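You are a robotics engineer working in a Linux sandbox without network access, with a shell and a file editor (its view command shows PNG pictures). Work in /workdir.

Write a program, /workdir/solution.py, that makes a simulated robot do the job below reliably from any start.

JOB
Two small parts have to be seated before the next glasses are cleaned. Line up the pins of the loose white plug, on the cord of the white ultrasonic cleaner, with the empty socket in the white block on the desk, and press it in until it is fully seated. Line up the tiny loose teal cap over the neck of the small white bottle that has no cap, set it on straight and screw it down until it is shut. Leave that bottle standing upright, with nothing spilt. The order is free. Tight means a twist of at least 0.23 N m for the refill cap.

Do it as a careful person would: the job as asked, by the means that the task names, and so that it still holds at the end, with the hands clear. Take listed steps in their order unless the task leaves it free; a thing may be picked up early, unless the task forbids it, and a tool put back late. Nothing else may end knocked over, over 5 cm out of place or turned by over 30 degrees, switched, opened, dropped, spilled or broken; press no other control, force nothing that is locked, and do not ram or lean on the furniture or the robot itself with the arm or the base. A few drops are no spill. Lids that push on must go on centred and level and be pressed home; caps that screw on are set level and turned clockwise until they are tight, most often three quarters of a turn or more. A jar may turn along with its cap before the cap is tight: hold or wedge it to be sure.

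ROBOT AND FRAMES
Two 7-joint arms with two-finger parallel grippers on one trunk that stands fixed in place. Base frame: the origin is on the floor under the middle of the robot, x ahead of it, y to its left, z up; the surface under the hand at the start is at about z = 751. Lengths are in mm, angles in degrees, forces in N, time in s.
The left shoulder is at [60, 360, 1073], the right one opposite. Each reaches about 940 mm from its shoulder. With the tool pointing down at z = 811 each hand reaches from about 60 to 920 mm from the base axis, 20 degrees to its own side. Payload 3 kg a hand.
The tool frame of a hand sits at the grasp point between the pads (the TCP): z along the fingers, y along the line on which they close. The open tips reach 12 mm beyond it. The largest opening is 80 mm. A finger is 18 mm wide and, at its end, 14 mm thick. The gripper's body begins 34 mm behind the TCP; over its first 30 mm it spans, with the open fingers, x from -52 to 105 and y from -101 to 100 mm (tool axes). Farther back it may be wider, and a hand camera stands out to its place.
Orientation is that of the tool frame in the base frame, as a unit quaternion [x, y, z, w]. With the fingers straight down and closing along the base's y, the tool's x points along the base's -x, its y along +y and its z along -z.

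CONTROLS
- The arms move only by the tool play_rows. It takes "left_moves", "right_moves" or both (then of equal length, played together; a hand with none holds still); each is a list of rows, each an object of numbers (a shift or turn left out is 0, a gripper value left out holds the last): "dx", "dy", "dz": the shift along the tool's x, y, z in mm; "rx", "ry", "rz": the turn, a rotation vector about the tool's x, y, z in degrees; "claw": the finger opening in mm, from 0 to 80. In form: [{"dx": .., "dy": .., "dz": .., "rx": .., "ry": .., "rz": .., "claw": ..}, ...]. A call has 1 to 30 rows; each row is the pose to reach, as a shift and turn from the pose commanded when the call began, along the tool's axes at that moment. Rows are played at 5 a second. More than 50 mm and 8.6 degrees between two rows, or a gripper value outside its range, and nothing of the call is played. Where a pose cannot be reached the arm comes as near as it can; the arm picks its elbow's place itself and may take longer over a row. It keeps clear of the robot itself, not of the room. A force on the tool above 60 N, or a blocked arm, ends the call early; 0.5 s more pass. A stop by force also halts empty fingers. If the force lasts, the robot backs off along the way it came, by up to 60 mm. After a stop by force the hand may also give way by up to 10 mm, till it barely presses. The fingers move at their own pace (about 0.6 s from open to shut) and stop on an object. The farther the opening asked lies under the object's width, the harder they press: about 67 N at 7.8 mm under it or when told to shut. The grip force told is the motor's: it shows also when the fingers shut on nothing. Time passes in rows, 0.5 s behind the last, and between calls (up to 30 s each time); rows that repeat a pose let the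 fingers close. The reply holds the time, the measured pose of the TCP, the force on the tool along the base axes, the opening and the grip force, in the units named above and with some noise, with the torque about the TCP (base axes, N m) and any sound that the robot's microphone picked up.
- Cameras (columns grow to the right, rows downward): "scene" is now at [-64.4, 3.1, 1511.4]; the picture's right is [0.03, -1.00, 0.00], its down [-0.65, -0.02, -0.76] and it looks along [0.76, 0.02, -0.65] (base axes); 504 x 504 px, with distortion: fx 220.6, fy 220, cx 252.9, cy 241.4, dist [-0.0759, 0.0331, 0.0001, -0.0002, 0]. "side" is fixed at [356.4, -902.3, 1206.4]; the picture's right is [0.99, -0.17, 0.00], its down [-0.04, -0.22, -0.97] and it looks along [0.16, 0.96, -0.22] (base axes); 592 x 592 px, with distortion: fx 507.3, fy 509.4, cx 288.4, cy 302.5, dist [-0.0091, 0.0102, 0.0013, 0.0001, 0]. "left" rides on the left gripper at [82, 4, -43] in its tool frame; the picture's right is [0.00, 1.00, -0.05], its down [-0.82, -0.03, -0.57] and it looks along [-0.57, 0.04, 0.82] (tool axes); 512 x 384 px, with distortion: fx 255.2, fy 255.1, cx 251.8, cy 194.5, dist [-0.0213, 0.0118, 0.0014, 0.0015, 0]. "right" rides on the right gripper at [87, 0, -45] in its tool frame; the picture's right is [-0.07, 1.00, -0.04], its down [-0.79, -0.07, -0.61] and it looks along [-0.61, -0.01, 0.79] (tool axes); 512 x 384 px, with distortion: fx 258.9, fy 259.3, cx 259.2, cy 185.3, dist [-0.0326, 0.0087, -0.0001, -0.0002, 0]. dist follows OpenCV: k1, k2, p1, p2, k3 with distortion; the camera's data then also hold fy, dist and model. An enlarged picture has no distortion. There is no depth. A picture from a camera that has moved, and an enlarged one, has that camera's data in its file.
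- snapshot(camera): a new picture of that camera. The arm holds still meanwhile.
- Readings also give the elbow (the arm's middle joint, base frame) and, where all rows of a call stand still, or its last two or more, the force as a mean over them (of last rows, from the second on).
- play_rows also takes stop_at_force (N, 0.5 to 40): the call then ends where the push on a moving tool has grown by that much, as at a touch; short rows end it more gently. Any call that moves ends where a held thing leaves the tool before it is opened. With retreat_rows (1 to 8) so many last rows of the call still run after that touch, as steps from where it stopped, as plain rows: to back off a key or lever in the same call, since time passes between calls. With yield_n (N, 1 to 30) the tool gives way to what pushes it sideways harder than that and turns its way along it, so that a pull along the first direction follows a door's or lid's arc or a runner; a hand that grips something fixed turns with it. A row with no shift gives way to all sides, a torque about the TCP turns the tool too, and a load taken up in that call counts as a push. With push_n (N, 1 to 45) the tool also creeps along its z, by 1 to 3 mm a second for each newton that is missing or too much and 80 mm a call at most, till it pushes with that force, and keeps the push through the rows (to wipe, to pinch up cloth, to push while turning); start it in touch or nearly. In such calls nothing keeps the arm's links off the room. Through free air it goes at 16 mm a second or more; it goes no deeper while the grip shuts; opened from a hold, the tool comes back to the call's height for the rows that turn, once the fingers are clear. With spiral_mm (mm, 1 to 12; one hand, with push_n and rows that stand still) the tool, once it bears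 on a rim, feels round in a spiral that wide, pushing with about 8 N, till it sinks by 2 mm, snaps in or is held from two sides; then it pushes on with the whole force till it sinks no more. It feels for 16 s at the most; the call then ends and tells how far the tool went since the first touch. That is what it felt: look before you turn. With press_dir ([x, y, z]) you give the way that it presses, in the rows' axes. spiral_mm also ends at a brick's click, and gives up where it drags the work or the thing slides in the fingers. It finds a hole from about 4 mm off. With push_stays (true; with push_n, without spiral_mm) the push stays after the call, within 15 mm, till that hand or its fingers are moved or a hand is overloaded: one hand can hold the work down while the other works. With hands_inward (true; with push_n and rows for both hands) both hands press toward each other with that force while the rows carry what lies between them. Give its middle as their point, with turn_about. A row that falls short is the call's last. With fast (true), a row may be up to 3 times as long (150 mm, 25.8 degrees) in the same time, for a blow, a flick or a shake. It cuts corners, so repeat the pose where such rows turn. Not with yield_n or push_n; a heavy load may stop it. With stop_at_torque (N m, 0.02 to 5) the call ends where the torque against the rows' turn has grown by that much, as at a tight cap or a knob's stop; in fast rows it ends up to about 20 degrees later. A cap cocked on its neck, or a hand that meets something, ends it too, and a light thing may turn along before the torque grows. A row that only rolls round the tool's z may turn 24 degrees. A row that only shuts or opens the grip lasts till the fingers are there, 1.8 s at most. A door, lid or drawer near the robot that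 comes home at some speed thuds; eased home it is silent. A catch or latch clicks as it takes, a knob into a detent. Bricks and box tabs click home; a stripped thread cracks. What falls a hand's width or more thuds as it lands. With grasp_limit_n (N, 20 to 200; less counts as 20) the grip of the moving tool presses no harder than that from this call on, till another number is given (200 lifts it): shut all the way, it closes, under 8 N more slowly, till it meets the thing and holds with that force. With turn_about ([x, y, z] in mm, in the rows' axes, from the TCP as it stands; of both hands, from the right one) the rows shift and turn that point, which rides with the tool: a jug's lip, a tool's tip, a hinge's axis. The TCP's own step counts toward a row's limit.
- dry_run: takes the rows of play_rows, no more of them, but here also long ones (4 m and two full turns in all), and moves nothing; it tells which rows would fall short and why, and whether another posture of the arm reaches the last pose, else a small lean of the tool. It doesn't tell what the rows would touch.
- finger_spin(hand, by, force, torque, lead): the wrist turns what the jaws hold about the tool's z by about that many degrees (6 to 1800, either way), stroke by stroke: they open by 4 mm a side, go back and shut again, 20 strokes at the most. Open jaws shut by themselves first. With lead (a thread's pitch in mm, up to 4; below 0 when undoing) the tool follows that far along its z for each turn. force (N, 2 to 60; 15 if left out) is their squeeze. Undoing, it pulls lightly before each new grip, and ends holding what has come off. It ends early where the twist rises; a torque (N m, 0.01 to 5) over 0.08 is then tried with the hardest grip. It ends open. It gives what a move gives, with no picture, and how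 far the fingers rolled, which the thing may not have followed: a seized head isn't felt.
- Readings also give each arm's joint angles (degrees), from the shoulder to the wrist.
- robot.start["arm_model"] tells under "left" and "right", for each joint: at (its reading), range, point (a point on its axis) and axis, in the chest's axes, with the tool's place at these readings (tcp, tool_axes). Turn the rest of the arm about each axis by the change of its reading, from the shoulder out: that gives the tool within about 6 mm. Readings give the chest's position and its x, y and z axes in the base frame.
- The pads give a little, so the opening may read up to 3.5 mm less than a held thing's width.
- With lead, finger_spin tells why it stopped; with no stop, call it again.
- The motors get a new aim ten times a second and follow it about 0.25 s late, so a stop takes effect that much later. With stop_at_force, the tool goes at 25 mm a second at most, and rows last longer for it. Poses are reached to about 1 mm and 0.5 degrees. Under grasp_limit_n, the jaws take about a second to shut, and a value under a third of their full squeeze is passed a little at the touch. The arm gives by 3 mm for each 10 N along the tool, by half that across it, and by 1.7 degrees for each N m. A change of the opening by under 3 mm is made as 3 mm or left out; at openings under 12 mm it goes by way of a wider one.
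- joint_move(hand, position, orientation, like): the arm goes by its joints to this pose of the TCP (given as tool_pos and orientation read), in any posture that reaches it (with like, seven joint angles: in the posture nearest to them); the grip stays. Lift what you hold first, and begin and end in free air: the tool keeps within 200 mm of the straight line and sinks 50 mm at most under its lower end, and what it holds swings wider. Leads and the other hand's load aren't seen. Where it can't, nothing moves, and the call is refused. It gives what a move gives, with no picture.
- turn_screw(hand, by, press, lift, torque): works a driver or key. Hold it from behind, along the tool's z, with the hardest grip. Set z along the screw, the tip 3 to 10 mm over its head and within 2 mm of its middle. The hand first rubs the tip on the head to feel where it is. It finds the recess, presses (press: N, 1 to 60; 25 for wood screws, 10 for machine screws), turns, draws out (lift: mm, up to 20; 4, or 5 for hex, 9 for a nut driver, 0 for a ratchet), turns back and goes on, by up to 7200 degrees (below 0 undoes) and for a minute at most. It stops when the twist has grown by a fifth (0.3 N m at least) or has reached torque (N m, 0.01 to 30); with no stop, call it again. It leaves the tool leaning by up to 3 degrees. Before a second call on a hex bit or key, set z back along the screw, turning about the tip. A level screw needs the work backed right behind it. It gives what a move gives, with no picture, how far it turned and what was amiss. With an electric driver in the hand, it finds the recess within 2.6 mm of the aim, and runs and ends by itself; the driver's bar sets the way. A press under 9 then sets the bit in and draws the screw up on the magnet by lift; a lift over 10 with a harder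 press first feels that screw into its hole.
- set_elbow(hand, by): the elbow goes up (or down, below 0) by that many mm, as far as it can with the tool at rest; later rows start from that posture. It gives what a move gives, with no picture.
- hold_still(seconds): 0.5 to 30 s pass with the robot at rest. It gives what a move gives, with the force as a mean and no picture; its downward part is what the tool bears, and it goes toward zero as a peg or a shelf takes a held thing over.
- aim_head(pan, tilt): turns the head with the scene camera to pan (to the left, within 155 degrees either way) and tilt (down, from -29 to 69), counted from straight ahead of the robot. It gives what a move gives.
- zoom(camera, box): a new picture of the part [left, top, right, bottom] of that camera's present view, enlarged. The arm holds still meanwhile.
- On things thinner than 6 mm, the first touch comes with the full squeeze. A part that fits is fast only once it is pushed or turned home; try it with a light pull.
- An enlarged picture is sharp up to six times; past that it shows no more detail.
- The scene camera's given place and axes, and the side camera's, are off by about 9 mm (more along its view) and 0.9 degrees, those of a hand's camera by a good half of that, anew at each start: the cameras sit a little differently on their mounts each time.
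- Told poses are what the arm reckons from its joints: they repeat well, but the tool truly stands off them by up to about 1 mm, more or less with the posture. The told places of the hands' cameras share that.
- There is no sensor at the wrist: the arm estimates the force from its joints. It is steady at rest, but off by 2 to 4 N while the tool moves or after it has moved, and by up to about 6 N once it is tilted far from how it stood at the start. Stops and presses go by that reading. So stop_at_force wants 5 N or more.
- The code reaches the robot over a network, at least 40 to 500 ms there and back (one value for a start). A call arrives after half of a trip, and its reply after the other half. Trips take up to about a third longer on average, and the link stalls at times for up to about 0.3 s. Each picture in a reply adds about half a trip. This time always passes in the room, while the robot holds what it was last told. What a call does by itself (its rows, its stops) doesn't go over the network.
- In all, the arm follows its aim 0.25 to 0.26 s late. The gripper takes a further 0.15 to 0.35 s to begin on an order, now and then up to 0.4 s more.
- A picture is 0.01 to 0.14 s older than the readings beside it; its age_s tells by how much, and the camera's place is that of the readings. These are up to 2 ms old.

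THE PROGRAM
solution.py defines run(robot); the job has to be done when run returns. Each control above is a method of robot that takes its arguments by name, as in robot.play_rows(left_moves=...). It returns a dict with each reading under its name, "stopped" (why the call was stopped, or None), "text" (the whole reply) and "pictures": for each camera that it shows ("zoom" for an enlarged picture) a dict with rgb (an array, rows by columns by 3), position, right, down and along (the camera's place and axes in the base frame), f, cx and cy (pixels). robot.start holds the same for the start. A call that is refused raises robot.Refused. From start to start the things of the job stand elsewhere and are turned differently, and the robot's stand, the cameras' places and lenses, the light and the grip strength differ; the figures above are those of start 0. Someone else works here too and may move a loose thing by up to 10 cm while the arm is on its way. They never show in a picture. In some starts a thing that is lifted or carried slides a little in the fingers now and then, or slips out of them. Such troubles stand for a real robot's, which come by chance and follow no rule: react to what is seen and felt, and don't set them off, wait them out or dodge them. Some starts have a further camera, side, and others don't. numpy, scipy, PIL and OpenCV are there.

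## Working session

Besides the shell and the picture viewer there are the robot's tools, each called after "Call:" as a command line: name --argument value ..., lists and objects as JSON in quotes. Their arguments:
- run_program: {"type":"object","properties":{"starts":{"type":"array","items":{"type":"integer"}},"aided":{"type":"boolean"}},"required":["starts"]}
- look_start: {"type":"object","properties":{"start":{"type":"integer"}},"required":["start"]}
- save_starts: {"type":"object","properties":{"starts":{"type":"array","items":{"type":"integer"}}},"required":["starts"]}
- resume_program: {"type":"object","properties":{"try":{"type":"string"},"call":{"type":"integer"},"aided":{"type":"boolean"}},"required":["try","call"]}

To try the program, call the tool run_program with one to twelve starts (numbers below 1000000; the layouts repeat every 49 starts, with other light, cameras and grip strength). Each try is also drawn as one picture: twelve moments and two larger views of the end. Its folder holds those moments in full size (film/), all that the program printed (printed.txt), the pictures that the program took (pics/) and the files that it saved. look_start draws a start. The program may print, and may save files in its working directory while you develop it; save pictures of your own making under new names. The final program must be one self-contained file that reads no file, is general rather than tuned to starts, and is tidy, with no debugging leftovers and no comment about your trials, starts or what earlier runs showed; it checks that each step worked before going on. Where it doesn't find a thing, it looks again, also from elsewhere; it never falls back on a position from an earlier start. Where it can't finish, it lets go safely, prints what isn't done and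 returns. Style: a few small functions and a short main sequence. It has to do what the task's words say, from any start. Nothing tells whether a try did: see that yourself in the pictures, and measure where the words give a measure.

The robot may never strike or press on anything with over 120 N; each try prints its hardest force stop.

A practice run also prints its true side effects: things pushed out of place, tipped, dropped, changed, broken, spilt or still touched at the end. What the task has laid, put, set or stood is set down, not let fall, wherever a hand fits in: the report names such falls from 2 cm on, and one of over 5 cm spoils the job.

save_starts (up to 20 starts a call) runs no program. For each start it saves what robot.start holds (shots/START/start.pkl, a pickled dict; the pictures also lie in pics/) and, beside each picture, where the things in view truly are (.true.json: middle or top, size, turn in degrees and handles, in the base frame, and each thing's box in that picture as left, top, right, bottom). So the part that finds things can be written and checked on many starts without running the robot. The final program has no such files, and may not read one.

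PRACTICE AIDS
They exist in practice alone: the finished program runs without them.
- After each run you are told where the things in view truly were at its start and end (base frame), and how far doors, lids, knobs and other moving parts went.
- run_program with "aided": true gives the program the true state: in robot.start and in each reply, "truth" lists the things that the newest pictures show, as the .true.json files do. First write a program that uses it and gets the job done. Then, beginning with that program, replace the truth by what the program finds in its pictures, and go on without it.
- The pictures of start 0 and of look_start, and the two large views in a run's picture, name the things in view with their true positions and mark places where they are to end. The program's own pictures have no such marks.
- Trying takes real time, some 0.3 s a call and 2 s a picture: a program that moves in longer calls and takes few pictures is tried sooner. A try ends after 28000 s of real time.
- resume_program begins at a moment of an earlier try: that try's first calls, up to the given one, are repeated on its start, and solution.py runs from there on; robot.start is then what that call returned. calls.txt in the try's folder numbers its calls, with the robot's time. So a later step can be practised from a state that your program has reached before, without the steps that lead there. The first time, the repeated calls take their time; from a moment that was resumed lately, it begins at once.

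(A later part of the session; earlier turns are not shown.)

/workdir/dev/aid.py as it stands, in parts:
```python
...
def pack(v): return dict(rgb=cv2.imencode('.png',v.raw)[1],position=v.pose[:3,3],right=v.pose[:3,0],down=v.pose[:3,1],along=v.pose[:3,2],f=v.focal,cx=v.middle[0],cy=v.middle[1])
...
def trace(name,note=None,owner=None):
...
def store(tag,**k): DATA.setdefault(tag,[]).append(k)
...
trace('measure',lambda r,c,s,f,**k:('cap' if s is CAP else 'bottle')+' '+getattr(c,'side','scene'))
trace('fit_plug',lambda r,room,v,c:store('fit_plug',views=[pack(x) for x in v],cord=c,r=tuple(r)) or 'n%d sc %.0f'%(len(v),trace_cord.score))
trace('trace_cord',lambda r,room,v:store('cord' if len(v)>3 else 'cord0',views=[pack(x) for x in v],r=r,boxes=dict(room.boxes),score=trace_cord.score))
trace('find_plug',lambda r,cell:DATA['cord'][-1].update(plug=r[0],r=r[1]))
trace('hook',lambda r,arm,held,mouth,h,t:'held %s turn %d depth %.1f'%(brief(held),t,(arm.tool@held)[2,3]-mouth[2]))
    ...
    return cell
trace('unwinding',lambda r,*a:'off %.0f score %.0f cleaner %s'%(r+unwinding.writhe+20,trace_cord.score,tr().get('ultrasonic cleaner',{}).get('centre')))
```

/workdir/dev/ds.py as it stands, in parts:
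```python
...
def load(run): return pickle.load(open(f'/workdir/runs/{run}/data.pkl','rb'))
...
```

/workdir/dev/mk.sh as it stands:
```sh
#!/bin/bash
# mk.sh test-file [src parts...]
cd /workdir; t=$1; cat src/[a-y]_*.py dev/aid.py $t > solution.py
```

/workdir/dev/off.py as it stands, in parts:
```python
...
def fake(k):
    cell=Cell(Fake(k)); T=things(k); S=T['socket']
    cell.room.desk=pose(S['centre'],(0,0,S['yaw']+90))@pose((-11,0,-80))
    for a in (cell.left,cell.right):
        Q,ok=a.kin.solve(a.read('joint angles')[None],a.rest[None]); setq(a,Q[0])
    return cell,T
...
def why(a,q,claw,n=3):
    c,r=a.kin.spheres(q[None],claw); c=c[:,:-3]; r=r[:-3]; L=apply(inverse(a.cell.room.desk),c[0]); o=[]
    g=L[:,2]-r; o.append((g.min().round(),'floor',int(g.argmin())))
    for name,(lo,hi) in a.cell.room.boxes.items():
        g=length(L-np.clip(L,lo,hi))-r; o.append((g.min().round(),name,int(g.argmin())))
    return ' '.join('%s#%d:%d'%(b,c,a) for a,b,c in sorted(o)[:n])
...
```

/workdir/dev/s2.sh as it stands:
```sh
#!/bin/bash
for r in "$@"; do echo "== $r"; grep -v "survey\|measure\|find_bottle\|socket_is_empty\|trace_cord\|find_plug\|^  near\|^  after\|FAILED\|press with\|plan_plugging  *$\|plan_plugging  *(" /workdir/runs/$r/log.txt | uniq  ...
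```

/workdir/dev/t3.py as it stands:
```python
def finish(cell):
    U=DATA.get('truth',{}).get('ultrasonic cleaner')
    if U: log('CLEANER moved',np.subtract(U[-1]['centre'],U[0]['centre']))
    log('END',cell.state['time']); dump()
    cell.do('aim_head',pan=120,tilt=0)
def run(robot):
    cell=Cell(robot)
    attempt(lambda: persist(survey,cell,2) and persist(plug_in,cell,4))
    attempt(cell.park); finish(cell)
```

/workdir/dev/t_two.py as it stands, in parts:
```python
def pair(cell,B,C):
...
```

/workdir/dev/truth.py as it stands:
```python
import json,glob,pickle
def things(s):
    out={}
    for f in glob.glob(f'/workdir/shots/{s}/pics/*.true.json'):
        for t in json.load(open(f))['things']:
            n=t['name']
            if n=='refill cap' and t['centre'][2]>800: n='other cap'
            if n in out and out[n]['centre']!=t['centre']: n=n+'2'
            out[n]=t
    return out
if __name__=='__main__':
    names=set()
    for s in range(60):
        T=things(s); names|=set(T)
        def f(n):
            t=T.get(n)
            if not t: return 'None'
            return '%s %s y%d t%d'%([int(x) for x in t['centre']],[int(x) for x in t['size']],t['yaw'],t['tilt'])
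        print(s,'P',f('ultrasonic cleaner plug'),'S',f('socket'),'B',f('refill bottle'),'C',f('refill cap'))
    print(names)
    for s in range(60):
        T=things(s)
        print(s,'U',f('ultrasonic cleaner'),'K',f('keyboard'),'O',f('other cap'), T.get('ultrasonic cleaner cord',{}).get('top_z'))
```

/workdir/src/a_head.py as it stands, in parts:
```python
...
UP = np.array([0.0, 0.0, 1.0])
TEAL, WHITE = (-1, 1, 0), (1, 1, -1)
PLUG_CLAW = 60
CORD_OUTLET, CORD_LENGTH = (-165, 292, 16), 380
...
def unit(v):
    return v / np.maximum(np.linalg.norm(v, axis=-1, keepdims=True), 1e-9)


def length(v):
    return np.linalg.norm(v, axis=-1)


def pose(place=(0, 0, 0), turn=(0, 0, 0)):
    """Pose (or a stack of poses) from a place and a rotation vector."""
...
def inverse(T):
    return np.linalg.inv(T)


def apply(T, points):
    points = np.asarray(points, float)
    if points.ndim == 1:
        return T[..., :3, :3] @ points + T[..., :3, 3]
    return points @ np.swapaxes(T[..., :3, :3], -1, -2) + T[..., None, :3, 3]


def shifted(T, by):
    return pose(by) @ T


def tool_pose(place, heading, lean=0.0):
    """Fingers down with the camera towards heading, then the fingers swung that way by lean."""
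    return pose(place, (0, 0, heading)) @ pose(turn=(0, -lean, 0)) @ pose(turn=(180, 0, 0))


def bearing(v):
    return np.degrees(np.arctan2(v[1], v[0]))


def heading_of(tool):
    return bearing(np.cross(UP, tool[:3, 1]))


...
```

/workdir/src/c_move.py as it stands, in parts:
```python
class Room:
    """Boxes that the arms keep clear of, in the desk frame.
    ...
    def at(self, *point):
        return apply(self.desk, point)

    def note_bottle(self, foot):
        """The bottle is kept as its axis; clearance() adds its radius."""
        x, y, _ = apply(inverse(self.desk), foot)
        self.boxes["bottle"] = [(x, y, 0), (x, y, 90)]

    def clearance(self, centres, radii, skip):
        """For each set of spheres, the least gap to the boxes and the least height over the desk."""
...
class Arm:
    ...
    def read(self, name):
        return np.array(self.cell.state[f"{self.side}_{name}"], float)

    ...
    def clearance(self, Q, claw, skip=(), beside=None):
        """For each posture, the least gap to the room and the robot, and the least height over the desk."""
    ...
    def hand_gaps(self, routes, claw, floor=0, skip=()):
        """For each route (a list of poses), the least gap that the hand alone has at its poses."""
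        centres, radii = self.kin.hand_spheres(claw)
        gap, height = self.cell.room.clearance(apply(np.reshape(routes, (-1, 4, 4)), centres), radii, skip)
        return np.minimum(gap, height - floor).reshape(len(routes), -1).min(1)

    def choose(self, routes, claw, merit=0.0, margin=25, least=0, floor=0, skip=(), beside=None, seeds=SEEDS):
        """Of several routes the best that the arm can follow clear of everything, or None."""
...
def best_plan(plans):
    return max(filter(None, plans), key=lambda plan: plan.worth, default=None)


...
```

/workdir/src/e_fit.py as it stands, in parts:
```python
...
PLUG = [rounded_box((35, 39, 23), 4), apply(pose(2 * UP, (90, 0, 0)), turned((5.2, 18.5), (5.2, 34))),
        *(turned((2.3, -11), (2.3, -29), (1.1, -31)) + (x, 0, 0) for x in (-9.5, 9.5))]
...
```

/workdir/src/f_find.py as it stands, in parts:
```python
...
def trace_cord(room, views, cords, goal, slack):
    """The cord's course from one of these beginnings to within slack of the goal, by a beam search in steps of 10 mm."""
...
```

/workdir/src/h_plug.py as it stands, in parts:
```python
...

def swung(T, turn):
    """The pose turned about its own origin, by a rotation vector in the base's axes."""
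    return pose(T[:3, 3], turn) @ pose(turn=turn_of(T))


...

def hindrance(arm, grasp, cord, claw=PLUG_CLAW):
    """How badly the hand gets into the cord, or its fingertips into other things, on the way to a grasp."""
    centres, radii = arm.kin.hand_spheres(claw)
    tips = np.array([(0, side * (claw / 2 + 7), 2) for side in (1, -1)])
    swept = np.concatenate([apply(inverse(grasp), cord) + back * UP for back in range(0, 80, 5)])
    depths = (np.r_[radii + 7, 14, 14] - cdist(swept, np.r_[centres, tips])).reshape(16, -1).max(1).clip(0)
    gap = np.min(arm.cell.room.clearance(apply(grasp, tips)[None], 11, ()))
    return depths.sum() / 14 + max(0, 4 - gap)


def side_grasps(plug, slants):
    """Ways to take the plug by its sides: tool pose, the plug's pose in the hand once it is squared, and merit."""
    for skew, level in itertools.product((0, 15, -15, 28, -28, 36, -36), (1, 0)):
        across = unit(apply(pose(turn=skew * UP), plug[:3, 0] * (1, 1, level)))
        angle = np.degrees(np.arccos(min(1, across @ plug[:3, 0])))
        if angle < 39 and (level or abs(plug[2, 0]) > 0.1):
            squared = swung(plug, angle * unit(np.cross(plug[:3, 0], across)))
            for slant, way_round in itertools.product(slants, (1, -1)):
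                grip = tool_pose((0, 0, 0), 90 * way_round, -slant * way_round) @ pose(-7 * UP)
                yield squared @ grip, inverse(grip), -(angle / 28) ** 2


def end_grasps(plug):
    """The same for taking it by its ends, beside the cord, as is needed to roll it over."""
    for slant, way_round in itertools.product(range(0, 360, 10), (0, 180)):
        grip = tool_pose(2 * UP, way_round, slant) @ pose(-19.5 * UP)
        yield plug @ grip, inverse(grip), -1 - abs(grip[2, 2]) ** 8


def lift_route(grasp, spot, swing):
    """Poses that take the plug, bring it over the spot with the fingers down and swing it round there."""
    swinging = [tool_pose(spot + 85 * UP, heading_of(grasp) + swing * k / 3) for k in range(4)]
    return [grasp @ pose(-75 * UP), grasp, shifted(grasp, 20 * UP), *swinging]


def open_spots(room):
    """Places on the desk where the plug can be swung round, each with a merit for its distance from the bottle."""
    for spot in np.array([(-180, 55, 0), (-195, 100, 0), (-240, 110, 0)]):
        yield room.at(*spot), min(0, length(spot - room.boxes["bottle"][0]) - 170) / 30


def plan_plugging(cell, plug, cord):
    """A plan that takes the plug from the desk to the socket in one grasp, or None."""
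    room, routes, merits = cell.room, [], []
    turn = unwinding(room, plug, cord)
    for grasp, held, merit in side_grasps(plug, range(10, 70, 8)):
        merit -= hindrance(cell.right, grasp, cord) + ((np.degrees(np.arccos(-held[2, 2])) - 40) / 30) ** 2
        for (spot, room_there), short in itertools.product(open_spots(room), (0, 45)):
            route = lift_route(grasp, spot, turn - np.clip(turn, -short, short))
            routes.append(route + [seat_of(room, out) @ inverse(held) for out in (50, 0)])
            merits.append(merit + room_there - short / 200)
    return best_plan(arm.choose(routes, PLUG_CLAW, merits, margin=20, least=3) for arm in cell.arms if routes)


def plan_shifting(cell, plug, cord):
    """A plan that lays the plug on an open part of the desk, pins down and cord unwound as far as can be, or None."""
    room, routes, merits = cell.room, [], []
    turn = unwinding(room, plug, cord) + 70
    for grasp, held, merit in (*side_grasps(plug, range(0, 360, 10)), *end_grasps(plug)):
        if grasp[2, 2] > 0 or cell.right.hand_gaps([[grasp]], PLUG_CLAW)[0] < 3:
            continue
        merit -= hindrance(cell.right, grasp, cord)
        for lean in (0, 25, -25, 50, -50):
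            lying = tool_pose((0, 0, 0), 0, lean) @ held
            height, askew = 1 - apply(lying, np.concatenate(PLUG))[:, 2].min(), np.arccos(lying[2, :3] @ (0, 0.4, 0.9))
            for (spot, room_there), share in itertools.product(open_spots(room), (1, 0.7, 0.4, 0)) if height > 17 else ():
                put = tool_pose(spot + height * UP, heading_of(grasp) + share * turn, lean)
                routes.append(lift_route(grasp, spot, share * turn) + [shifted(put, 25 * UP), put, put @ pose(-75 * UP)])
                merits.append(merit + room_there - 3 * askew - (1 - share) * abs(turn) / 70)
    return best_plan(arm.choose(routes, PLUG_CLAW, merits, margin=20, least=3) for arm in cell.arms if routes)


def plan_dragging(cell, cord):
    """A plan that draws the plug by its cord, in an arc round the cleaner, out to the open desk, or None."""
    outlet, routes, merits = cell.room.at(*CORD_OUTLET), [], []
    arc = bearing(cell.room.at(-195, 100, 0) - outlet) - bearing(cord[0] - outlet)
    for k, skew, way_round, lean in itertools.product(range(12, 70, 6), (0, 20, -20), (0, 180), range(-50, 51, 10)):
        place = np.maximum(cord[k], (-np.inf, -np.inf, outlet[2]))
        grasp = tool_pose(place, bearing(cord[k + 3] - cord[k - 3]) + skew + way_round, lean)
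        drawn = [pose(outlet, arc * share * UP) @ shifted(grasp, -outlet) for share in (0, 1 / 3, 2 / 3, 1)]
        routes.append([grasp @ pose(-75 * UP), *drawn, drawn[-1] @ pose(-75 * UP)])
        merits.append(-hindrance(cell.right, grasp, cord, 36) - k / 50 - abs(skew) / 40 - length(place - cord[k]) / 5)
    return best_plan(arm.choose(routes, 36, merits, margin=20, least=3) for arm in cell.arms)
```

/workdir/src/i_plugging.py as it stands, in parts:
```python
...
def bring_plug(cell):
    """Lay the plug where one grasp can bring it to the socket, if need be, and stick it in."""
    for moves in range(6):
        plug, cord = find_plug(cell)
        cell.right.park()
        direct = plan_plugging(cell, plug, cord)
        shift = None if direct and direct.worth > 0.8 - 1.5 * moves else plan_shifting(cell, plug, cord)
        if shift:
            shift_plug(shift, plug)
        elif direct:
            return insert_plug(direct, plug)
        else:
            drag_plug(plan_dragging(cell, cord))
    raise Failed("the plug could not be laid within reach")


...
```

```bash
cd /workdir && cp src/h_plug.py /tmp/h_plug_old.py && python - <<'E'
s=open('src/h_plug.py').read()
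a=s.index('def swung'); b=s.index('def hindrance')
s=s[:a]+'''def about(point, turn):
    """The motion that turns things about a point, by a rotation vector."""
    return pose(point, turn) @ pose(-point)


def coil(hand, cord):
    """The turn of an upright hand at that place that would take the coils out of the cord: its writhe, undone."""
    far = np.outer(np.geomspace(3, 3000, 150), UP)
    line = np.r_[hand + far[::-1], np.linspace(hand, cord[0] + 10 * UP, 10)[:-1],
                 cord + np.linspace(10 * UP, 0, len(cord)), cord[-1] - far]
    steps, apart = np.gradient(line, axis=0), line[:, None] - line
    return -np.degrees(((np.cross(steps[:, None], steps) * apart).sum(2) / (length(apart) ** 3 + 1)).sum() / 2)


def unwinding(room, plug, cord):
    """The turn about the vertical that points the plug's cord at the robot and leaves the fewest coils in it."""
    turns = np.arange(-720, 721, 360) - bearing(plug[:3, 1] @ room.desk[:3, :3])
    return turns[abs(turns + 20 - coil(plug[:3, 3], cord)).argmin()]


'''+s[b:]
s=s.replace("swung(plug, angle * unit(np.cross(plug[:3, 0], across)))","about(plug[:3, 3], angle * unit(np.cross(plug[:3, 0], across))) @ plug")
open('src/h_plug.py','w').write(s)
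E
cat > /tmp/w.py <<'E'
exec(open('/workdir/dev/off.py').read())
room=Room(); room.desk=np.eye(4)
for k in sorted(int(f[17:-4]) for f in glob.glob('/workdir/dev/cord[0-9]*.pkl')):
    P,c=pickle.load(open(f'/workdir/dev/cord{k}.pkl','rb'))
    u=unwinding(room,P,c); C=[round(coil(apply(P,(x,0,0)),c)) for x in (-15,0,15)]
    print(k,P[:2,3].round(),'turn',round(u),C,'off',round(u+20-C[1]))
E
python /tmp/w.py
```

```text
0 [-222.  200.] turn -308 [-338, -295, -252] off 7
1 [ 26. 205.] turn -172 [-260, -238, -216] off 86
3 [-264.  130.] turn 249 [217, 239, 262] off 30
4 [-114.  148.] turn -262 [-306, -284, -262] off 42
8 [-16. 140.] turn -130 [-228, -208, -187] off 98
9 [-231.   72.] turn -294 [-228, -208, -188] off -66
13 [-163.  163.] turn 310 [322, 342, 364] off -12
17 [-216.  173.] turn -171 [-126, -73, -42] off -78
18 [-149.   88.] turn 306 [374, 399, -296] off -73
20 [-228.  134.] turn -253 [-229, -188, -148] off -45
22 [-178.  202.] turn -253 [-270, -247, -224] off 14
23 [-68. 107.] turn -50 [-164, -143, -121] off 113
28 [-118.  174.] turn 298 [279, 300, 322] off 18
32 [-251.  232.] turn -302 [403, -244, -176] off -38
33 [ 35. 188.] turn 27 [33, 61, 89] off -14
34 [  0. 179.] turn -214 [-319, -297, -275] off 103
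35 [-191.  203.] turn -204 [-210, -184, -159] off 0
36 [-233.  176.] turn 320 [264, 272, 285] off 68
37 [-227.  181.] turn 378 [414, 435, -264] off -37
38 [-193.  143.] turn -152 [-231, -210, -189] off 78
39 [-189.  191.] turn -309 [-358, -289, -221] off 0
40 [-278.  174.] turn -165 [-65, -33, 0] off -112
42 [-133.  182.] turn -108 [-165, -139, -113] off 51
43 [-217.   91.] turn 330 [359, 392, 424] off -42
44 [-19. 136.] turn 78 [118, 162, 205] off -64
45 [ 23. 148.] turn -157 [-234, -214, -193] off 77
46 [-61. 131.] turn -153 [-235, -214, -193] off 81
48 [-230.  177.] turn -170 [-173, -140, -107] off -10
```

```bash
cd /workdir && python - <<'E'
s=open('src/h_plug.py').read()
s=s.replace('''def unwinding(room, plug, cord):
    """The turn about the vertical that points the plug's cord at the robot and leaves the fewest coils in it."""
    turns = np.arange(-720, 721, 360) - bearing(plug[:3, 1] @ room.desk[:3, :3])
    return turns[abs(turns + 20 - coil(plug[:3, 3], cord)).argmin()]
''','''def unwinding(room, plug, cord):
    """The turn about the vertical that points the plug's cord at the robot and leaves no coil in it.

    A cord that arches right over the plug may pass on either side of the hand.
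    """
    turns = np.arange(-720, 721, 360) - bearing(plug[:3, 1] @ room.desk[:3, :3])
    unwinding.coil = coil(plug[:3, 3], cord)  # DEBUG
    return min((turns[abs(turns - coil(hand, cord)).argmin()] for hand in apply(plug, [(-15, 0, 0), (15, 0, 0)])), key=abs)
''')
s=s.replace('''def side_grasps(''','''def threads(grasp, cord):
    """Whether the cord would end up between the fingers, or under one."""
    x, y, z = apply(inverse(grasp), cord).T
    return ((abs(x) < 10) & (abs(y) < PLUG_CLAW / 2 + 10) & (z < 10)).any()


def side_grasps(''')
s=s.replace("if angle < 39 and (level or abs(plug[2, 0]) > 0.1):","if abs(across @ plug[:3, 2]) < 0.35 and angle < 39 and (level or abs(plug[2, 0]) > 0.1):")
s=s.replace('''    for slant, way_round in itertools.product(range(0, 360, 10), (0, 180)):
        grip = tool_pose(2 * UP, way_round, slant) @ pose(-19.5 * UP)
        yield plug @ grip, inverse(grip), -1 - abs(grip[2, 2]) ** 8
''','''    for slant, way_round in itertools.product(range(0, 360, 10), (0, 180)) if abs(plug[2, 0]) > 0.7 else ():
        grip = tool_pose(2 * UP, way_round, slant) @ pose(-19.5 * UP)
        yield plug @ grip, inverse(grip), -1 - abs(grip[2, 2]) ** 8
''')
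s=s.replace('''        merit -= hindrance(cell.right, grasp, cord) + ((np.degrees(np.arccos(-held[2, 2])) - 40) / 30) ** 2
''','''        merit -= hindrance(cell.right, grasp, cord) + 6 * threads(grasp, cord)
        merit -= ((np.degrees(np.arccos(-held[2, 2])) - 40) / 30) ** 2
''')
a=s.index('def plan_shifting'); b=s.index('def plan_dragging')
s=s[:a]+'''def easy_moves(room, plug, cord):
    """Motions towards the open desk that the springy cord will put up with: round its last bend and round the cleaner."""
    turn, moves = unwinding(room, plug, cord), []
    for arc in range(-70, 50, 12):
        ease = np.sign(turn - arc) * np.clip(abs(turn - arc) - 150, 0, 90)
        move = about(cord[-1], arc * UP) @ about(cord[10], ease * UP)
        place = (inverse(room.desk) @ move @ plug)[:3, 3]
        moves.append((move, elbow_room(room, place) - (length(place - (-190, 100, 25)) / 80) ** 2))
    return sorted(moves, key=lambda pair: -pair[1])[:3]


def plan_shifting(cell, plug, cord):
    """A plan that lays the plug on an open part of the desk, pins down and its cord partly unwound, or None."""
    moves, routes, merits = easy_moves(cell.room, plug, cord), [], []
    for grasp, held, merit in (*side_grasps(plug, range(0, 360, 10)), *end_grasps(plug)):
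        if grasp[2, 2] > 0 or cell.right.hand_gaps([[grasp]], PLUG_CLAW)[0] < 3:
            continue
        merit -= hindrance(cell.right, grasp, cord) / 3
        for (move, room_there), lean in itertools.product(moves, range(-50, 51, 10)):
            put = tool_pose((move @ grasp)[:3, 3], heading_of(move @ grasp), lean)
            put[2, 3] += cell.room.desk[2, 3] + 1 - apply(put @ held, np.concatenate(PLUG))[:, 2].min()
            if put[2, 3] > cell.room.desk[2, 3] + 17:
                routes.append([grasp @ pose(-75 * UP), grasp, shifted(grasp, 15 * UP), shifted(put, 15 * UP), put, put @ pose(-75 * UP)])
                merits.append(merit + room_there - 3 * np.arccos((put @ held)[2, :3] @ (0, 0.3, 0.95)))
    return best_plan(arm.choose(routes, PLUG_CLAW, merits, margin=20, least=3) for arm in cell.arms if routes)


'''+s[b:]
a=s.index('def open_spots'); b=s.index('def plan_plugging')
s=s[:a]+'''def elbow_room(room, spot):
    """The merit of a spot in the desk frame, by its distance from the bottle."""
    return min(0, length(np.subtract(spot, room.boxes["bottle"][0])) - 170) / 30


'''+s[b:]
s=s.replace('''        for (spot, room_there), short in itertools.product(open_spots(room), (0, 45)):
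            route = lift_route(grasp, spot, turn''','''        for spot, short in itertools.product(((-180, 55, 0), (-195, 100, 0), (-240, 110, 0)), (0, 45)):
            route = lift_route(grasp, room.at(*spot), turn''').replace("merits.append(merit + room_there - short / 200)","merits.append(merit + elbow_room(room, spot) - short / 200)")
open('src/h_plug.py','w').write(s)
s=open('src/a_head.py').read().replace('PLUG_CLAW = 60','PLUG_CLAW = 56'); open('src/a_head.py','w').write(s)
s=open('dev/aid.py').read()
s=s.replace("store('fit_plug',views=[pack(x) for x in v],cord=c,","store('fit_plug',views=[pack(x) for x in v],middle=c,")
a=s.index("trace('trace_cord'"); b=s.index("trace('find_plug'")
s=s[:a]+"trace('spot_plug',lambda r,room,v:store('cord' if len(v)>3 else 'cord0',views=[pack(x) for x in v],place=r,boxes=dict(room.boxes),score=trace_cord.score))\n"+s[b:]
s=s.replace("r+unwinding.writhe+20","r-unwinding.coil")
open('dev/aid.py','w').write(s)
E
sed -i 's/trace_cord/spot_plug/' dev/s2.sh
cat > /tmp/a.py <<'E'
exec(open('/workdir/dev/off.py').read())
ks=[int(a) for a in sys.argv[1:]] or sorted(int(f[17:-4]) for f in glob.glob('/workdir/dev/cord[0-9]*.pkl'))
def desc(p,cord):
    if not p: return 'NONE'
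    a=p.arm; g,h=a.clearance(p.postures,PLUG_CLAW); i=int(np.minimum(g,h).argmin()); G=p.route[1]
    return '%.1f %s lean %.0f hind %.1f thr %d [%d %s] endlean %.0f h%.0f q4 %d'%(p.worth,a.side[0],np.degrees(np.arccos(-G[2,2])),hindrance(a,G,cord),threads(G,cord),i,why(a,p.postures[i],PLUG_CLAW,1),np.degrees(np.arccos(-p.route[-1][2,2])),heading_of(p.route[-1]),p.postures[-1][3])
for k in ks:
    cell,T=fake(k); room=cell.room; room.note_bottle(np.array(T['refill bottle']['centre']))
    P,c=pickle.load(open(f'/workdir/dev/cord{k}.pkl','rb')); plug=room.desk@P; cord=apply(room.desk,c)
    t=time.time(); p=plan_plugging(cell,plug,cord); t1=time.time()-t
    print(k,'turn %.0f'%unwinding(room,plug,cord),'D',desc(p,cord),'%.0fs'%t1,end=' ')
    if not p or p.worth<0.8:
        t=time.time(); p=plan_shifting(cell,plug,cord); print('\n     S',desc(p,cord),p and apply(inverse(room.desk),p.route[-2][:3,3]).round(),'%.0fs'%(time.time()-t),end='')
    print(flush=True)
E
export OMP_NUM_THREADS=1; (python /tmp/a.py 0 18 32 37 > /tmp/o1 2>&1 & python /tmp/a.py 43 39 28 36 9 > /tmp/o2 2>&1; wait); cat /tmp/o1 /tmp/o2
```

```text
0 turn -308 D NONE 2s 
     S -0.8 r lean 57 hind 0.7 thr 0 [1 floor#20:14] endlean 30 h44 q4 126 [-209.  146.   38.] 1s
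18 turn 306 D -6.7 r lean 16 hind 0.0 thr 1 [0 shelf#27:12] endlean 56 h3 q4 98 3s 
     S 2.2 r lean 8 hind 0.3 thr 1 [0 shelf end#26:22] endlean 10 h-31 q4 106 [-218.   75.   37.] 2s
32 turn -302 D NONE 0s 
     S -5.8 r lean 54 hind 10.0 thr 0 [1 floor#20:11] endlean 30 h36 q4 113 [-247.  163.   37.] 1s
37 turn -342 D -7.3 r lean 15 hind 1.9 thr 1 [1 cleaner#11:5] endlean 48 h4 q4 80 6s 
     S 1.3 l lean 12 hind 2.5 thr 1 [5 shelf end#24:22] endlean 20 h99 q4 60 [-176.   97.   37.] 2s
43 turn 330 D NONE 3s 
     S 2.4 r lean 9 hind 0.0 thr 1 [5 shelf end#26:27] endlean 10 h-40 q4 101 [-201.   73.   37.] 2s
39 turn -309 D NONE 0s 
     S -3.1 r lean 54 hind 3.0 thr 0 [1 floor#20:11] endlean 30 h46 q4 93 [-171.  163.   37.] 2s
28 turn 298 D NONE 1s 
     S 1.1 r lean 26 hind 0.4 thr 0 [0 shelf end#26:20] endlean 10 h-49 q4 65 [-209.  161.   39.] 1s
36 turn 320 D NONE 0s 
     S 0.2 r lean 20 hind 0.0 thr 0 [0 shelf#28:25] endlean 30 h-108 q4 112 [-211.  117.   53.] 1s
9 turn -294 D NONE 14s 
     S 2.1 r lean 10 hind 0.0 thr 0 [4 floor#22:37] endlean 20 h-124 q4 97 [-200.   55.   37.] 3s
```

```bash
cd /workdir && sed -i 's/persist(plug_in,cell,4)/persist(plug_in,cell,2)/' dev/t3.py && sed -i 's/for moves in range(6):/for moves in range(4):/' src/i_plugging.py && dev/mk.sh dev/t3.py
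```

```text
(no output)
```

Call:
run_program --starts '[0,18,32,37,43,39,28,36,9]' --aided true

```text
start 0: the program ran to its end; ended at 528 s after 369 calls; force stops 0; side effects: none; picture: runs/041_start0/film.png
truly, at the start (base frame, mm): ultrasonic cleaner plug middle [597.0, -12.0, 773.0], turned -139.0 degrees; socket middle [845.0, -198.0, 831.0], turned -86.0 degrees; refill bottle middle [306.0, 183.0, 803.0], turned 168.0 degrees; cleaner lid middle [633.0, 183.0, 845.0], turned to -0.0 degrees (shut 0.0, open 98.0); keyboard middle [834.0, 110.0, 1041.0], turned -95.0 degrees; cleaner start button middle [576.0, 119.0, 835.0], slid to -0.0 (shut 0.0, open 2.0); refill cap middle [555.0, 468.0, 852.0], turned -111.0 degrees; ultrasonic cleaner middle [622.0, 183.0, 794.0], turned -86.0 degrees; ultrasonic cleaner cord middle [656.0, 1.0, 804.0]; refill cap middle [455.0, -96.0, 759.0], turned -89.0 degrees
truly, at the end (base frame, mm): ultrasonic cleaner plug middle [653.0, 6.0, 771.0], turned -164.0 degrees; socket middle [845.0, -198.0, 831.0], turned -86.0 degrees; refill bottle middle [306.0, 183.0, 803.0], turned 168.0 degrees; refill cap middle [555.0, 468.0, 852.0], turned -111.0 degrees; measuring jug middle [382.0, 492.0, 824.0], turned -65.0 degrees; empty refill bottle middle [555.0, 468.0, 805.0], turned -111.0 degrees
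truly, parts that move: cleaner lid turns from 0 (shut) to 98 (open) degrees: -0 at the start, -0 to -0 on the way, -0 at the end; cleaner start button slides from 0 (shut) to 2 (open) mm: -0 at the start, -0 to -0 on the way, -0 at the end; reading glasses left temple turns from 84 (shut) to 0 (open) degrees: 0 at the start, 0 to 0 on the way, 0 at the end; desk lamp switch slides from 0 (shut) to 2 (open) mm: -0 at the start, -0 to -0 on the way, -0 at the end; reading glasses right temple turns from 88 (shut) to 0 (open) degrees: 0 at the start, 0 to 0 on the way, 0 at the end; monitor screen turns from 0 (shut) to 15 (open) degrees: -0 at the start, -0 to -0 on the way, -0 at the end; top pedestal drawer slides from 0 (shut) to 455 (open) mm: 0 at the start, 0 to 0 on the way, 0 at the end; computer power button slides from 0 (shut) to 2 (open) mm: -0 at the start, -0 to -0 on the way, -0 at the end
plug_in, try 1: the fingers missed what they should take
plug_in, try 2: the plug could not be laid within reach

start 18: the program ran to its end; ended at 464 s after 326 calls; force stops 0; side effects: none; picture: runs/041_start18/film.png
truly, at the start (base frame, mm): ultrasonic cleaner plug middle [631.0, 20.0, 764.0], turned -33.0 degrees; socket middle [796.0, -62.0, 822.0], turned -87.0 degrees; refill bottle middle [342.0, 104.0, 794.0], turned -75.0 degrees; keyboard middle [779.0, 270.0, 1032.0], turned -81.0 degrees; cleaner lid middle [587.0, 322.0, 836.0], turned to -0.0 degrees (shut 0.0, open 98.0); cleaner start button middle [529.0, 258.0, 826.0], slid to -0.0 (shut 0.0, open 2.0); ultrasonic cleaner middle [576.0, 321.0, 785.0], turned -87.0 degrees; refill cap middle [507.0, 623.0, 843.0], turned -91.0 degrees; reading glasses middle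 [730.0, 231.0, 765.0], turned -79.0 degrees; lens brush middle [605.0, 539.0, 750.0], turned 15.0 degrees; monitor screen middle [863.0, 659.0, 1250.0], turned to -0.0 degrees (shut 0.0, open 15.0); reading glasses right temple middle [799.0, 308.0, 764.0], turned to 0.0 degrees (shut 88.0, open 0.0)
truly, at the end (base frame, mm): ultrasonic cleaner plug middle [585.0, -117.0, 760.0], turned 83.0 degrees; socket middle [796.0, -62.0, 822.0], turned -87.0 degrees; refill bottle middle [342.0, 104.0, 794.0], turned -75.0 degrees; refill cap middle [507.0, 623.0, 843.0], turned -91.0 degrees; cleaner lid middle [568.0, 304.0, 836.0], turned to -0.0 degrees (shut 0.0, open 98.0); cleaner start button middle [499.0, 254.0, 826.0], slid to -0.0 (shut 0.0, open 2.0); empty refill bottle middle [507.0, 623.0, 796.0], turned -91.0 degrees
truly, parts that move: cleaner lid turns from 0 (shut) to 98 (open) degrees: -0 at the start, -0 to -0 on the way, -0 at the end; cleaner start button slides from 0 (shut) to 2 (open) mm: -0 at the start, -0 to -0 on the way, -0 at the end; monitor screen turns from 0 (shut) to 15 (open) degrees: -0 at the start, -0 to -0 on the way, -0 at the end; reading glasses right temple turns from 88 (shut) to 0 (open) degrees: 0 at the start, 0 to 0 on the way, 0 at the end; reading glasses left temple turns from 84 (shut) to 0 (open) degrees: 0 at the start, 0 to 0 on the way, 0 at the end; desk lamp switch slides from 0 (shut) to 2 (open) mm: -0 at the start, -0 to -0 on the way, -0 at the end; top pedestal drawer slides from 0 (shut) to 455 (open) mm: 0 at the start, 0 to 0 on the way, 0 at the end; middle pedestal drawer slides from 0 (shut) to 455 (open) mm: 0 at the start, 0 to 0 on the way, 0 at the end
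plug_in, try 1: the plug was not found
plug_in, try 2: the plug was not found

start 32: the program ran to its end; ended at 252 s after 177 calls; force stops 0; side effects: none; picture: runs/041_start32/film.png
truly, at the start (base frame, mm): ultrasonic cleaner plug middle [708.0, -14.0, 774.0], turned -153.0 degrees; socket middle [951.0, -277.0, 837.0], turned -96.0 degrees; refill bottle middle [553.0, 68.0, 809.0], turned -103.0 degrees; cleaner start button middle [736.0, 80.0, 841.0], slid to -0.0 (shut 0.0, open 2.0); cleaner lid middle [803.0, 134.0, 850.0], turned to -0.0 degrees (shut 0.0, open 98.0); keyboard middle [979.0, 37.0, 1046.0], turned -91.0 degrees; ultrasonic cleaner middle [792.0, 135.0, 799.0], turned -96.0 degrees; refill cap middle [590.0, -137.0, 764.0], turned -72.0 degrees; ultrasonic cleaner cord middle [766.0, -30.0, 824.0]; refill cap middle [777.0, 437.0, 858.0], turned -81.0 degrees; lens brush middle [850.0, 306.0, 764.0], turned -40.0 degrees
truly, at the end (base frame, mm): ultrasonic cleaner plug middle [710.0, 18.0, 779.0], turned -156.0 degrees; socket middle [951.0, -277.0, 837.0], turned -96.0 degrees; refill bottle middle [553.0, 68.0, 809.0], turned -103.0 degrees; measuring jug middle [619.0, 561.0, 829.0], turned -139.0 degrees
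truly, parts that move: cleaner start button slides from 0 (shut) to 2 (open) mm: -0 at the start, -0 to -0 on the way, -0 at the end; cleaner lid turns from 0 (shut) to 98 (open) degrees: -0 at the start, -0 to -0 on the way, -0 at the end; reading glasses left temple turns from 84 (shut) to 0 (open) degrees: 0 at the start, 0 to 0 on the way, 0 at the end; desk lamp switch slides from 0 (shut) to 2 (open) mm: -0 at the start, -0 to -0 on the way, -0 at the end; top pedestal drawer slides from 0 (shut) to 455 (open) mm: 0 at the start, 0 to 0 on the way, 0 at the end; reading glasses right temple turns from 88 (shut) to 0 (open) degrees: 0 at the start, 0 to 0 on the way, 0 at the end; computer power button slides from 0 (shut) to 2 (open) mm: -0 at the start, -0 to -0 on the way, -0 at the end; monitor screen turns from 0 (shut) to 15 (open) degrees: -0 at the start, -0 to -0 on the way, -0 at the end
plug_in, try 1: the fingers missed what they should take
plug_in, try 2: the plug is no longer where it was seen

start 37: the program ran to its end; ended at 294 s after 211 calls; force stops 0; side effects: none; picture: runs/041_start37/film.png
truly, at the start (base frame, mm): ultrasonic cleaner plug middle [580.0, 35.0, 760.0], turned -104.0 degrees; socket middle [825.0, -130.0, 819.0], turned -86.0 degrees; refill bottle middle [426.0, 176.0, 791.0], turned 172.0 degrees; keyboard middle [797.0, 194.0, 1027.0], turned -84.0 degrees; cleaner lid middle [614.0, 252.0, 832.0], turned to -0.0 degrees (shut 0.0, open 98.0); cleaner start button middle [556.0, 188.0, 823.0], slid to -0.0 (shut 0.0, open 2.0); ultrasonic cleaner middle [603.0, 251.0, 781.0], turned -86.0 degrees; refill cap middle [535.0, 534.0, 840.0], turned -61.0 degrees; refill cap middle [424.0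, -40.0, 746.0], turned -30.0 degrees; ultrasonic cleaner cord middle [589.0, 60.0, 778.0]; empty refill bottle middle [535.0, 534.0, 792.0], turned -61.0 degrees; reading glasses middle [755.0, 162.0, 762.0], turned -78.0 degrees; lens brush middle [627.0, 499.0, 746.0], turned -66.0 degrees
truly, at the end (base frame, mm): ultrasonic cleaner plug middle [410.0, -77.0, 757.0], turned -128.0 degrees; socket middle [825.0, -130.0, 819.0], turned -86.0 degrees; refill bottle middle [426.0, 176.0, 791.0], turned 172.0 degrees; refill cap middle [535.0, 534.0, 840.0], turned -61.0 degrees; measuring jug middle [337.0, 615.0, 811.0], turned -77.0 degrees; empty refill bottle middle [535.0, 534.0, 792.0], turned -61.0 degrees
truly, parts that move: cleaner lid turns from 0 (shut) to 98 (open) degrees: -0 at the start, -0 to -0 on the way, -0 at the end; cleaner start button slides from 0 (shut) to 2 (open) mm: -0 at the start, -0 to -0 on the way, -0 at the end; reading glasses left temple turns from 84 (shut) to 0 (open) degrees: 0 at the start, 0 to 0 on the way, 0 at the end; reading glasses right temple turns from 88 (shut) to 0 (open) degrees: 0 at the start, 0 to 0 on the way, 0 at the end; monitor screen turns from 0 (shut) to 15 (open) degrees: -0 at the start, -0 to -0 on the way, -0 at the end; desk lamp switch slides from 0 (shut) to 2 (open) mm: -0 at the start, -0 to -0 on the way, -0 at the end; top pedestal drawer slides from 0 (shut) to 455 (open) mm: 0 at the start, 0 to 0 on the way, 0 at the end
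plug_in, try 1: the plug was not found
plug_in, try 2: the plug was not found

start 43: the program ran to its end; ended at 709 s after 441 calls; force stops 0; side effects: none; picture: runs/041_start43/film.png
truly, at the start (base frame, mm): ultrasonic cleaner plug middle [621.0, -76.0, 780.0], turned -66.0 degrees; socket middle [841.0, -188.0, 837.0], turned -96.0 degrees; refill bottle middle [349.0, -60.0, 809.0], turned 92.0 degrees; cleaner start button middle [627.0, 169.0, 841.0], slid to -0.0 (shut 0.0, open 2.0); cleaner lid middle [694.0, 223.0, 850.0], turned to -0.0 degrees (shut 0.0, open 98.0); keyboard middle [865.0, 136.0, 1047.0], turned -94.0 degrees; ultrasonic cleaner middle [683.0, 224.0, 800.0], turned -96.0 degrees; ultrasonic cleaner cord middle [652.0, -31.0, 785.0]; reading glasses middle [814.0, 111.0, 782.0], turned -88.0 degrees; lens brush middle [744.0, 379.0, 765.0], turned -52.0 degrees; refill cap middle [655.0, 532.0, 858.0], turned -94.0 degrees; refill cap middle [470.0, -45.0, 764.0], turned -80.0 degrees
truly, at the end (base frame, mm): ultrasonic cleaner plug middle [827.0, -187.0, 837.0], turned -96.0 degrees; socket middle [841.0, -188.0, 837.0], turned -96.0 degrees; refill bottle middle [349.0, -60.0, 809.0], turned 92.0 degrees; refill cap middle [655.0, 532.0, 858.0], turned -94.0 degrees; measuring jug middle [534.0, 678.0, 830.0], turned -114.0 degrees
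truly, parts that move: cleaner start button slides from 0 (shut) to 2 (open) mm: -0 at the start, -0 to -0 on the way, -0 at the end; cleaner lid turns from 0 (shut) to 98 (open) degrees: -0 at the start, -0 to -0 on the way, -0 at the end; reading glasses left temple turns from 84 (shut) to 0 (open) degrees: 0 at the start, 0 to 0 on the way, 0 at the end; reading glasses right temple turns from 88 (shut) to 0 (open) degrees: 0 at the start, 0 to 0 on the way, 0 at the end; desk lamp switch slides from 0 (shut) to 2 (open) mm: -0 at the start, -0 to -0 on the way, -0 at the end; top pedestal drawer slides from 0 (shut) to 455 (open) mm: 0 at the start, 0 to 0 on the way, 0 at the end
plug_in, try 1: the fingers missed what they should take

start 39: the program ran to its end; ended at 407 s after 210 calls; force stops 0; side effects: none; picture: runs/041_start39/film.png
truly, at the start (base frame, mm): ultrasonic cleaner plug middle [779.0, -44.0, 769.0], turned -145.0 degrees; socket middle [968.0, -255.0, 831.0], turned -94.0 degrees; refill bottle middle [471.0, 142.0, 803.0], turned -128.0 degrees; cleaner start button middle [747.0, 98.0, 835.0], slid to -0.0 (shut 0.0, open 2.0); cleaner lid middle [812.0, 153.0, 844.0], turned to -0.0 degrees (shut 0.0, open 98.0); ultrasonic cleaner middle [801.0, 153.0, 794.0], turned -94.0 degrees; refill cap middle [772.0, 469.0, 852.0], turned -113.0 degrees; keyboard middle [986.0, 69.0, 1040.0], turned -92.0 degrees; measuring jug middle [652.0, 497.0, 824.0], turned -75.0 degrees; empty refill bottle middle [772.0, 469.0, 805.0], turned -113.0 degrees; refill cap middle [588.0, -105.0, 759.0], turned -75.0 degrees
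truly, at the end (base frame, mm): ultrasonic cleaner plug middle [954.0, -254.0, 831.0], turned -94.0 degrees; socket middle [968.0, -255.0, 831.0], turned -94.0 degrees; refill bottle middle [471.0, 142.0, 803.0], turned -128.0 degrees
truly, parts that move: cleaner start button slides from 0 (shut) to 2 (open) mm: -0 at the start, -0 to -0 on the way, -0 at the end; cleaner lid turns from 0 (shut) to 98 (open) degrees: -0 at the start, -0 to -0 on the way, -0 at the end; reading glasses left temple turns from 84 (shut) to 0 (open) degrees: 0 at the start, 0 to 0 on the way, 0 at the end; desk lamp switch slides from 0 (shut) to 2 (open) mm: -0 at the start, -0 to -0 on the way, -0 at the end; reading glasses right temple turns from 88 (shut) to 0 (open) degrees: 0 at the start, 0 to 0 on the way, 0 at the end; top pedestal drawer slides from 0 (shut) to 455 (open) mm: 0 at the start, 0 to 0 on the way, 0 at the end; computer power button slides from 0 (shut) to 2 (open) mm: -0 at the start, -0 to -0 on the way, -0 at the end
plug_in, try 1: the fingers missed what they should take

start 28: the program ran to its end; ended at 712 s after 424 calls; force stops 0; side effects: none; picture: runs/041_start28/film.png
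truly, at the start (base frame, mm): ultrasonic cleaner plug middle [786.0, 75.0, 760.0], turned -25.0 degrees; socket middle [921.0, -96.0, 819.0], turned -87.0 degrees; refill bottle middle [417.0, -42.0, 791.0], turned 52.0 degrees; keyboard middle [912.0, 216.0, 1028.0], turned -92.0 degrees; cleaner start button middle [659.0, 227.0, 823.0], slid to -0.0 (shut 0.0, open 2.0); cleaner lid middle [717.0, 290.0, 832.0], turned to -0.0 degrees (shut 0.0, open 98.0); monitor power button middle [993.0, 408.0, 1114.0], slid to -0.0 (shut 0.0, open 2.0); ultrasonic cleaner middle [706.0, 289.0, 781.0], turned -87.0 degrees
truly, at the end (base frame, mm): ultrasonic cleaner plug middle [687.0, -44.0, 759.0], turned 72.0 degrees; socket middle [921.0, -96.0, 819.0], turned -87.0 degrees; refill bottle middle [417.0, -42.0, 791.0], turned 52.0 degrees; refill cap middle [631.0, 584.0, 840.0], turned -100.0 degrees
truly, parts that move: cleaner start button slides from 0 (shut) to 2 (open) mm: -0 at the start, -0 to -0 on the way, -0 at the end; cleaner lid turns from 0 (shut) to 98 (open) degrees: -0 at the start, -0 to -0 on the way, -0 at the end; monitor power button slides from 0 (shut) to 2 (open) mm: -0 at the start, -0 to -0 on the way, -0 at the end; reading glasses left temple turns from 84 (shut) to 0 (open) degrees: 0 at the start, 0 to 0 on the way, 0 at the end; desk lamp switch slides from 0 (shut) to 2 (open) mm: -0 at the start, -0 to -0 on the way, -0 at the end; reading glasses right temple turns from 88 (shut) to 0 (open) degrees: 0 at the start, 0 to 0 on the way, 0 at the end; computer power button slides from 0 (shut) to 2 (open) mm: -0 at the start, -0 to -0 on the way, -0 at the end; top pedestal drawer slides from 0 (shut) to 455 (open) mm: 0 at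 the start, 0 to 0 on the way, 0 at the end
plug_in, try 1: the plug was not found
plug_in, try 2: the fingers missed what they should take

start 36: the program ran to its end; ended at 312 s after 206 calls; force stops 0; side effects: none; picture: runs/041_start36/film.png
truly, at the start (base frame, mm): ultrasonic cleaner plug middle [700.0, -90.0, 767.0], turned -58.0 degrees; socket middle [924.0, -294.0, 828.0], turned -96.0 degrees; refill bottle middle [580.0, 120.0, 800.0], turned -47.0 degrees; cleaner start button middle [713.0, 65.0, 832.0], slid to -0.0 (shut 0.0, open 2.0); cleaner lid middle [781.0, 118.0, 841.0], turned to -0.0 degrees (shut 0.0, open 98.0); ultrasonic cleaner middle [770.0, 120.0, 790.0], turned -96.0 degrees; refill cap middle [565.0, -131.0, 755.0], turned -38.0 degrees; keyboard middle [951.0, 30.0, 1037.0], turned -94.0 degrees; refill cap middle [745.0, 414.0, 849.0], turned -135.0 degrees; empty refill bottle middle [745.0, 414.0, 801.0], turned -135.0 degrees; ultrasonic cleaner cord middle [743.0, -115.0, 771.0]
truly, at the end (base frame, mm): ultrasonic cleaner plug middle [911.0, -292.0, 828.0], turned -96.0 degrees; socket middle [924.0, -294.0, 828.0], turned -96.0 degrees; refill bottle middle [580.0, 120.0, 800.0], turned -47.0 degrees; measuring jug middle [607.0, 525.0, 820.0], turned -96.0 degrees
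truly, parts that move: cleaner start button slides from 0 (shut) to 2 (open) mm: -0 at the start, -0 to -0 on the way, -0 at the end; cleaner lid turns from 0 (shut) to 98 (open) degrees: -0 at the start, -0 to -0 on the way, -0 at the end; reading glasses left temple turns from 84 (shut) to 0 (open) degrees: 0 at the start, 0 to 0 on the way, 0 at the end; reading glasses right temple turns from 88 (shut) to 0 (open) degrees: 0 at the start, 0 to 0 on the way, 0 at the end; monitor screen turns from 0 (shut) to 15 (open) degrees: -0 at the start, -0 to -0 on the way, -0 at the end; computer power button slides from 0 (shut) to 2 (open) mm: -0 at the start, -0 to -0 on the way, -0 at the end; top pedestal drawer slides from 0 (shut) to 455 (open) mm: 0 at the start, 0 to 0 on the way, 0 at the end

start 9: the program ran to its end; ended at 540 s after 361 calls; force stops 0; side effects: none; picture: runs/041_start9/film.png
truly, at the start (base frame, mm): ultrasonic cleaner plug middle [730.0, -92.0, 775.0], turned -149.0 degrees; socket middle [972.0, -150.0, 834.0], turned -88.0 degrees; refill bottle middle [457.0, 129.0, 806.0], turned 178.0 degrees; cleaner start button middle [712.0, 175.0, 838.0], slid to -0.0 (shut 0.0, open 2.0); cleaner lid middle [771.0, 237.0, 847.0], turned to -0.0 degrees (shut 0.0, open 98.0); refill cap middle [586.0, -63.0, 761.0], turned -104.0 degrees; keyboard middle [953.0, 174.0, 1042.0], turned -86.0 degrees; ultrasonic cleaner middle [760.0, 237.0, 796.0], turned -88.0 degrees; refill cap middle [692.0, 539.0, 855.0], turned -71.0 degrees
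truly, at the end (base frame, mm): ultrasonic cleaner plug middle [958.0, -151.0, 834.0], turned -89.0 degrees; socket middle [972.0, -150.0, 834.0], turned -88.0 degrees; refill bottle middle [457.0, 129.0, 806.0], turned 178.0 degrees
truly, parts that move: cleaner start button slides from 0 (shut) to 2 (open) mm: -0 at the start, -0 to -0 on the way, -0 at the end; cleaner lid turns from 0 (shut) to 98 (open) degrees: -0 at the start, -0 to -0 on the way, -0 at the end; reading glasses left temple turns from 84 (shut) to 0 (open) degrees: 0 at the start, 0 to 0 on the way, 0 at the end; desk lamp switch slides from 0 (shut) to 2 (open) mm: -0 at the start, -0 to -0 on the way, -0 at the end; reading glasses right temple turns from 88 (shut) to 0 (open) degrees: 0 at the start, 0 to 0 on the way, 0 at the end; top pedestal drawer slides from 0 (shut) to 455 (open) mm: 0 at the start, 0 to 0 on the way, 0 at the end; middle pedestal drawer slides from 0 (shut) to 455 (open) mm: 0 at the start, 0 to 0 on the way, 0 at the end
plug_in, try 1: the plug has come out again
```

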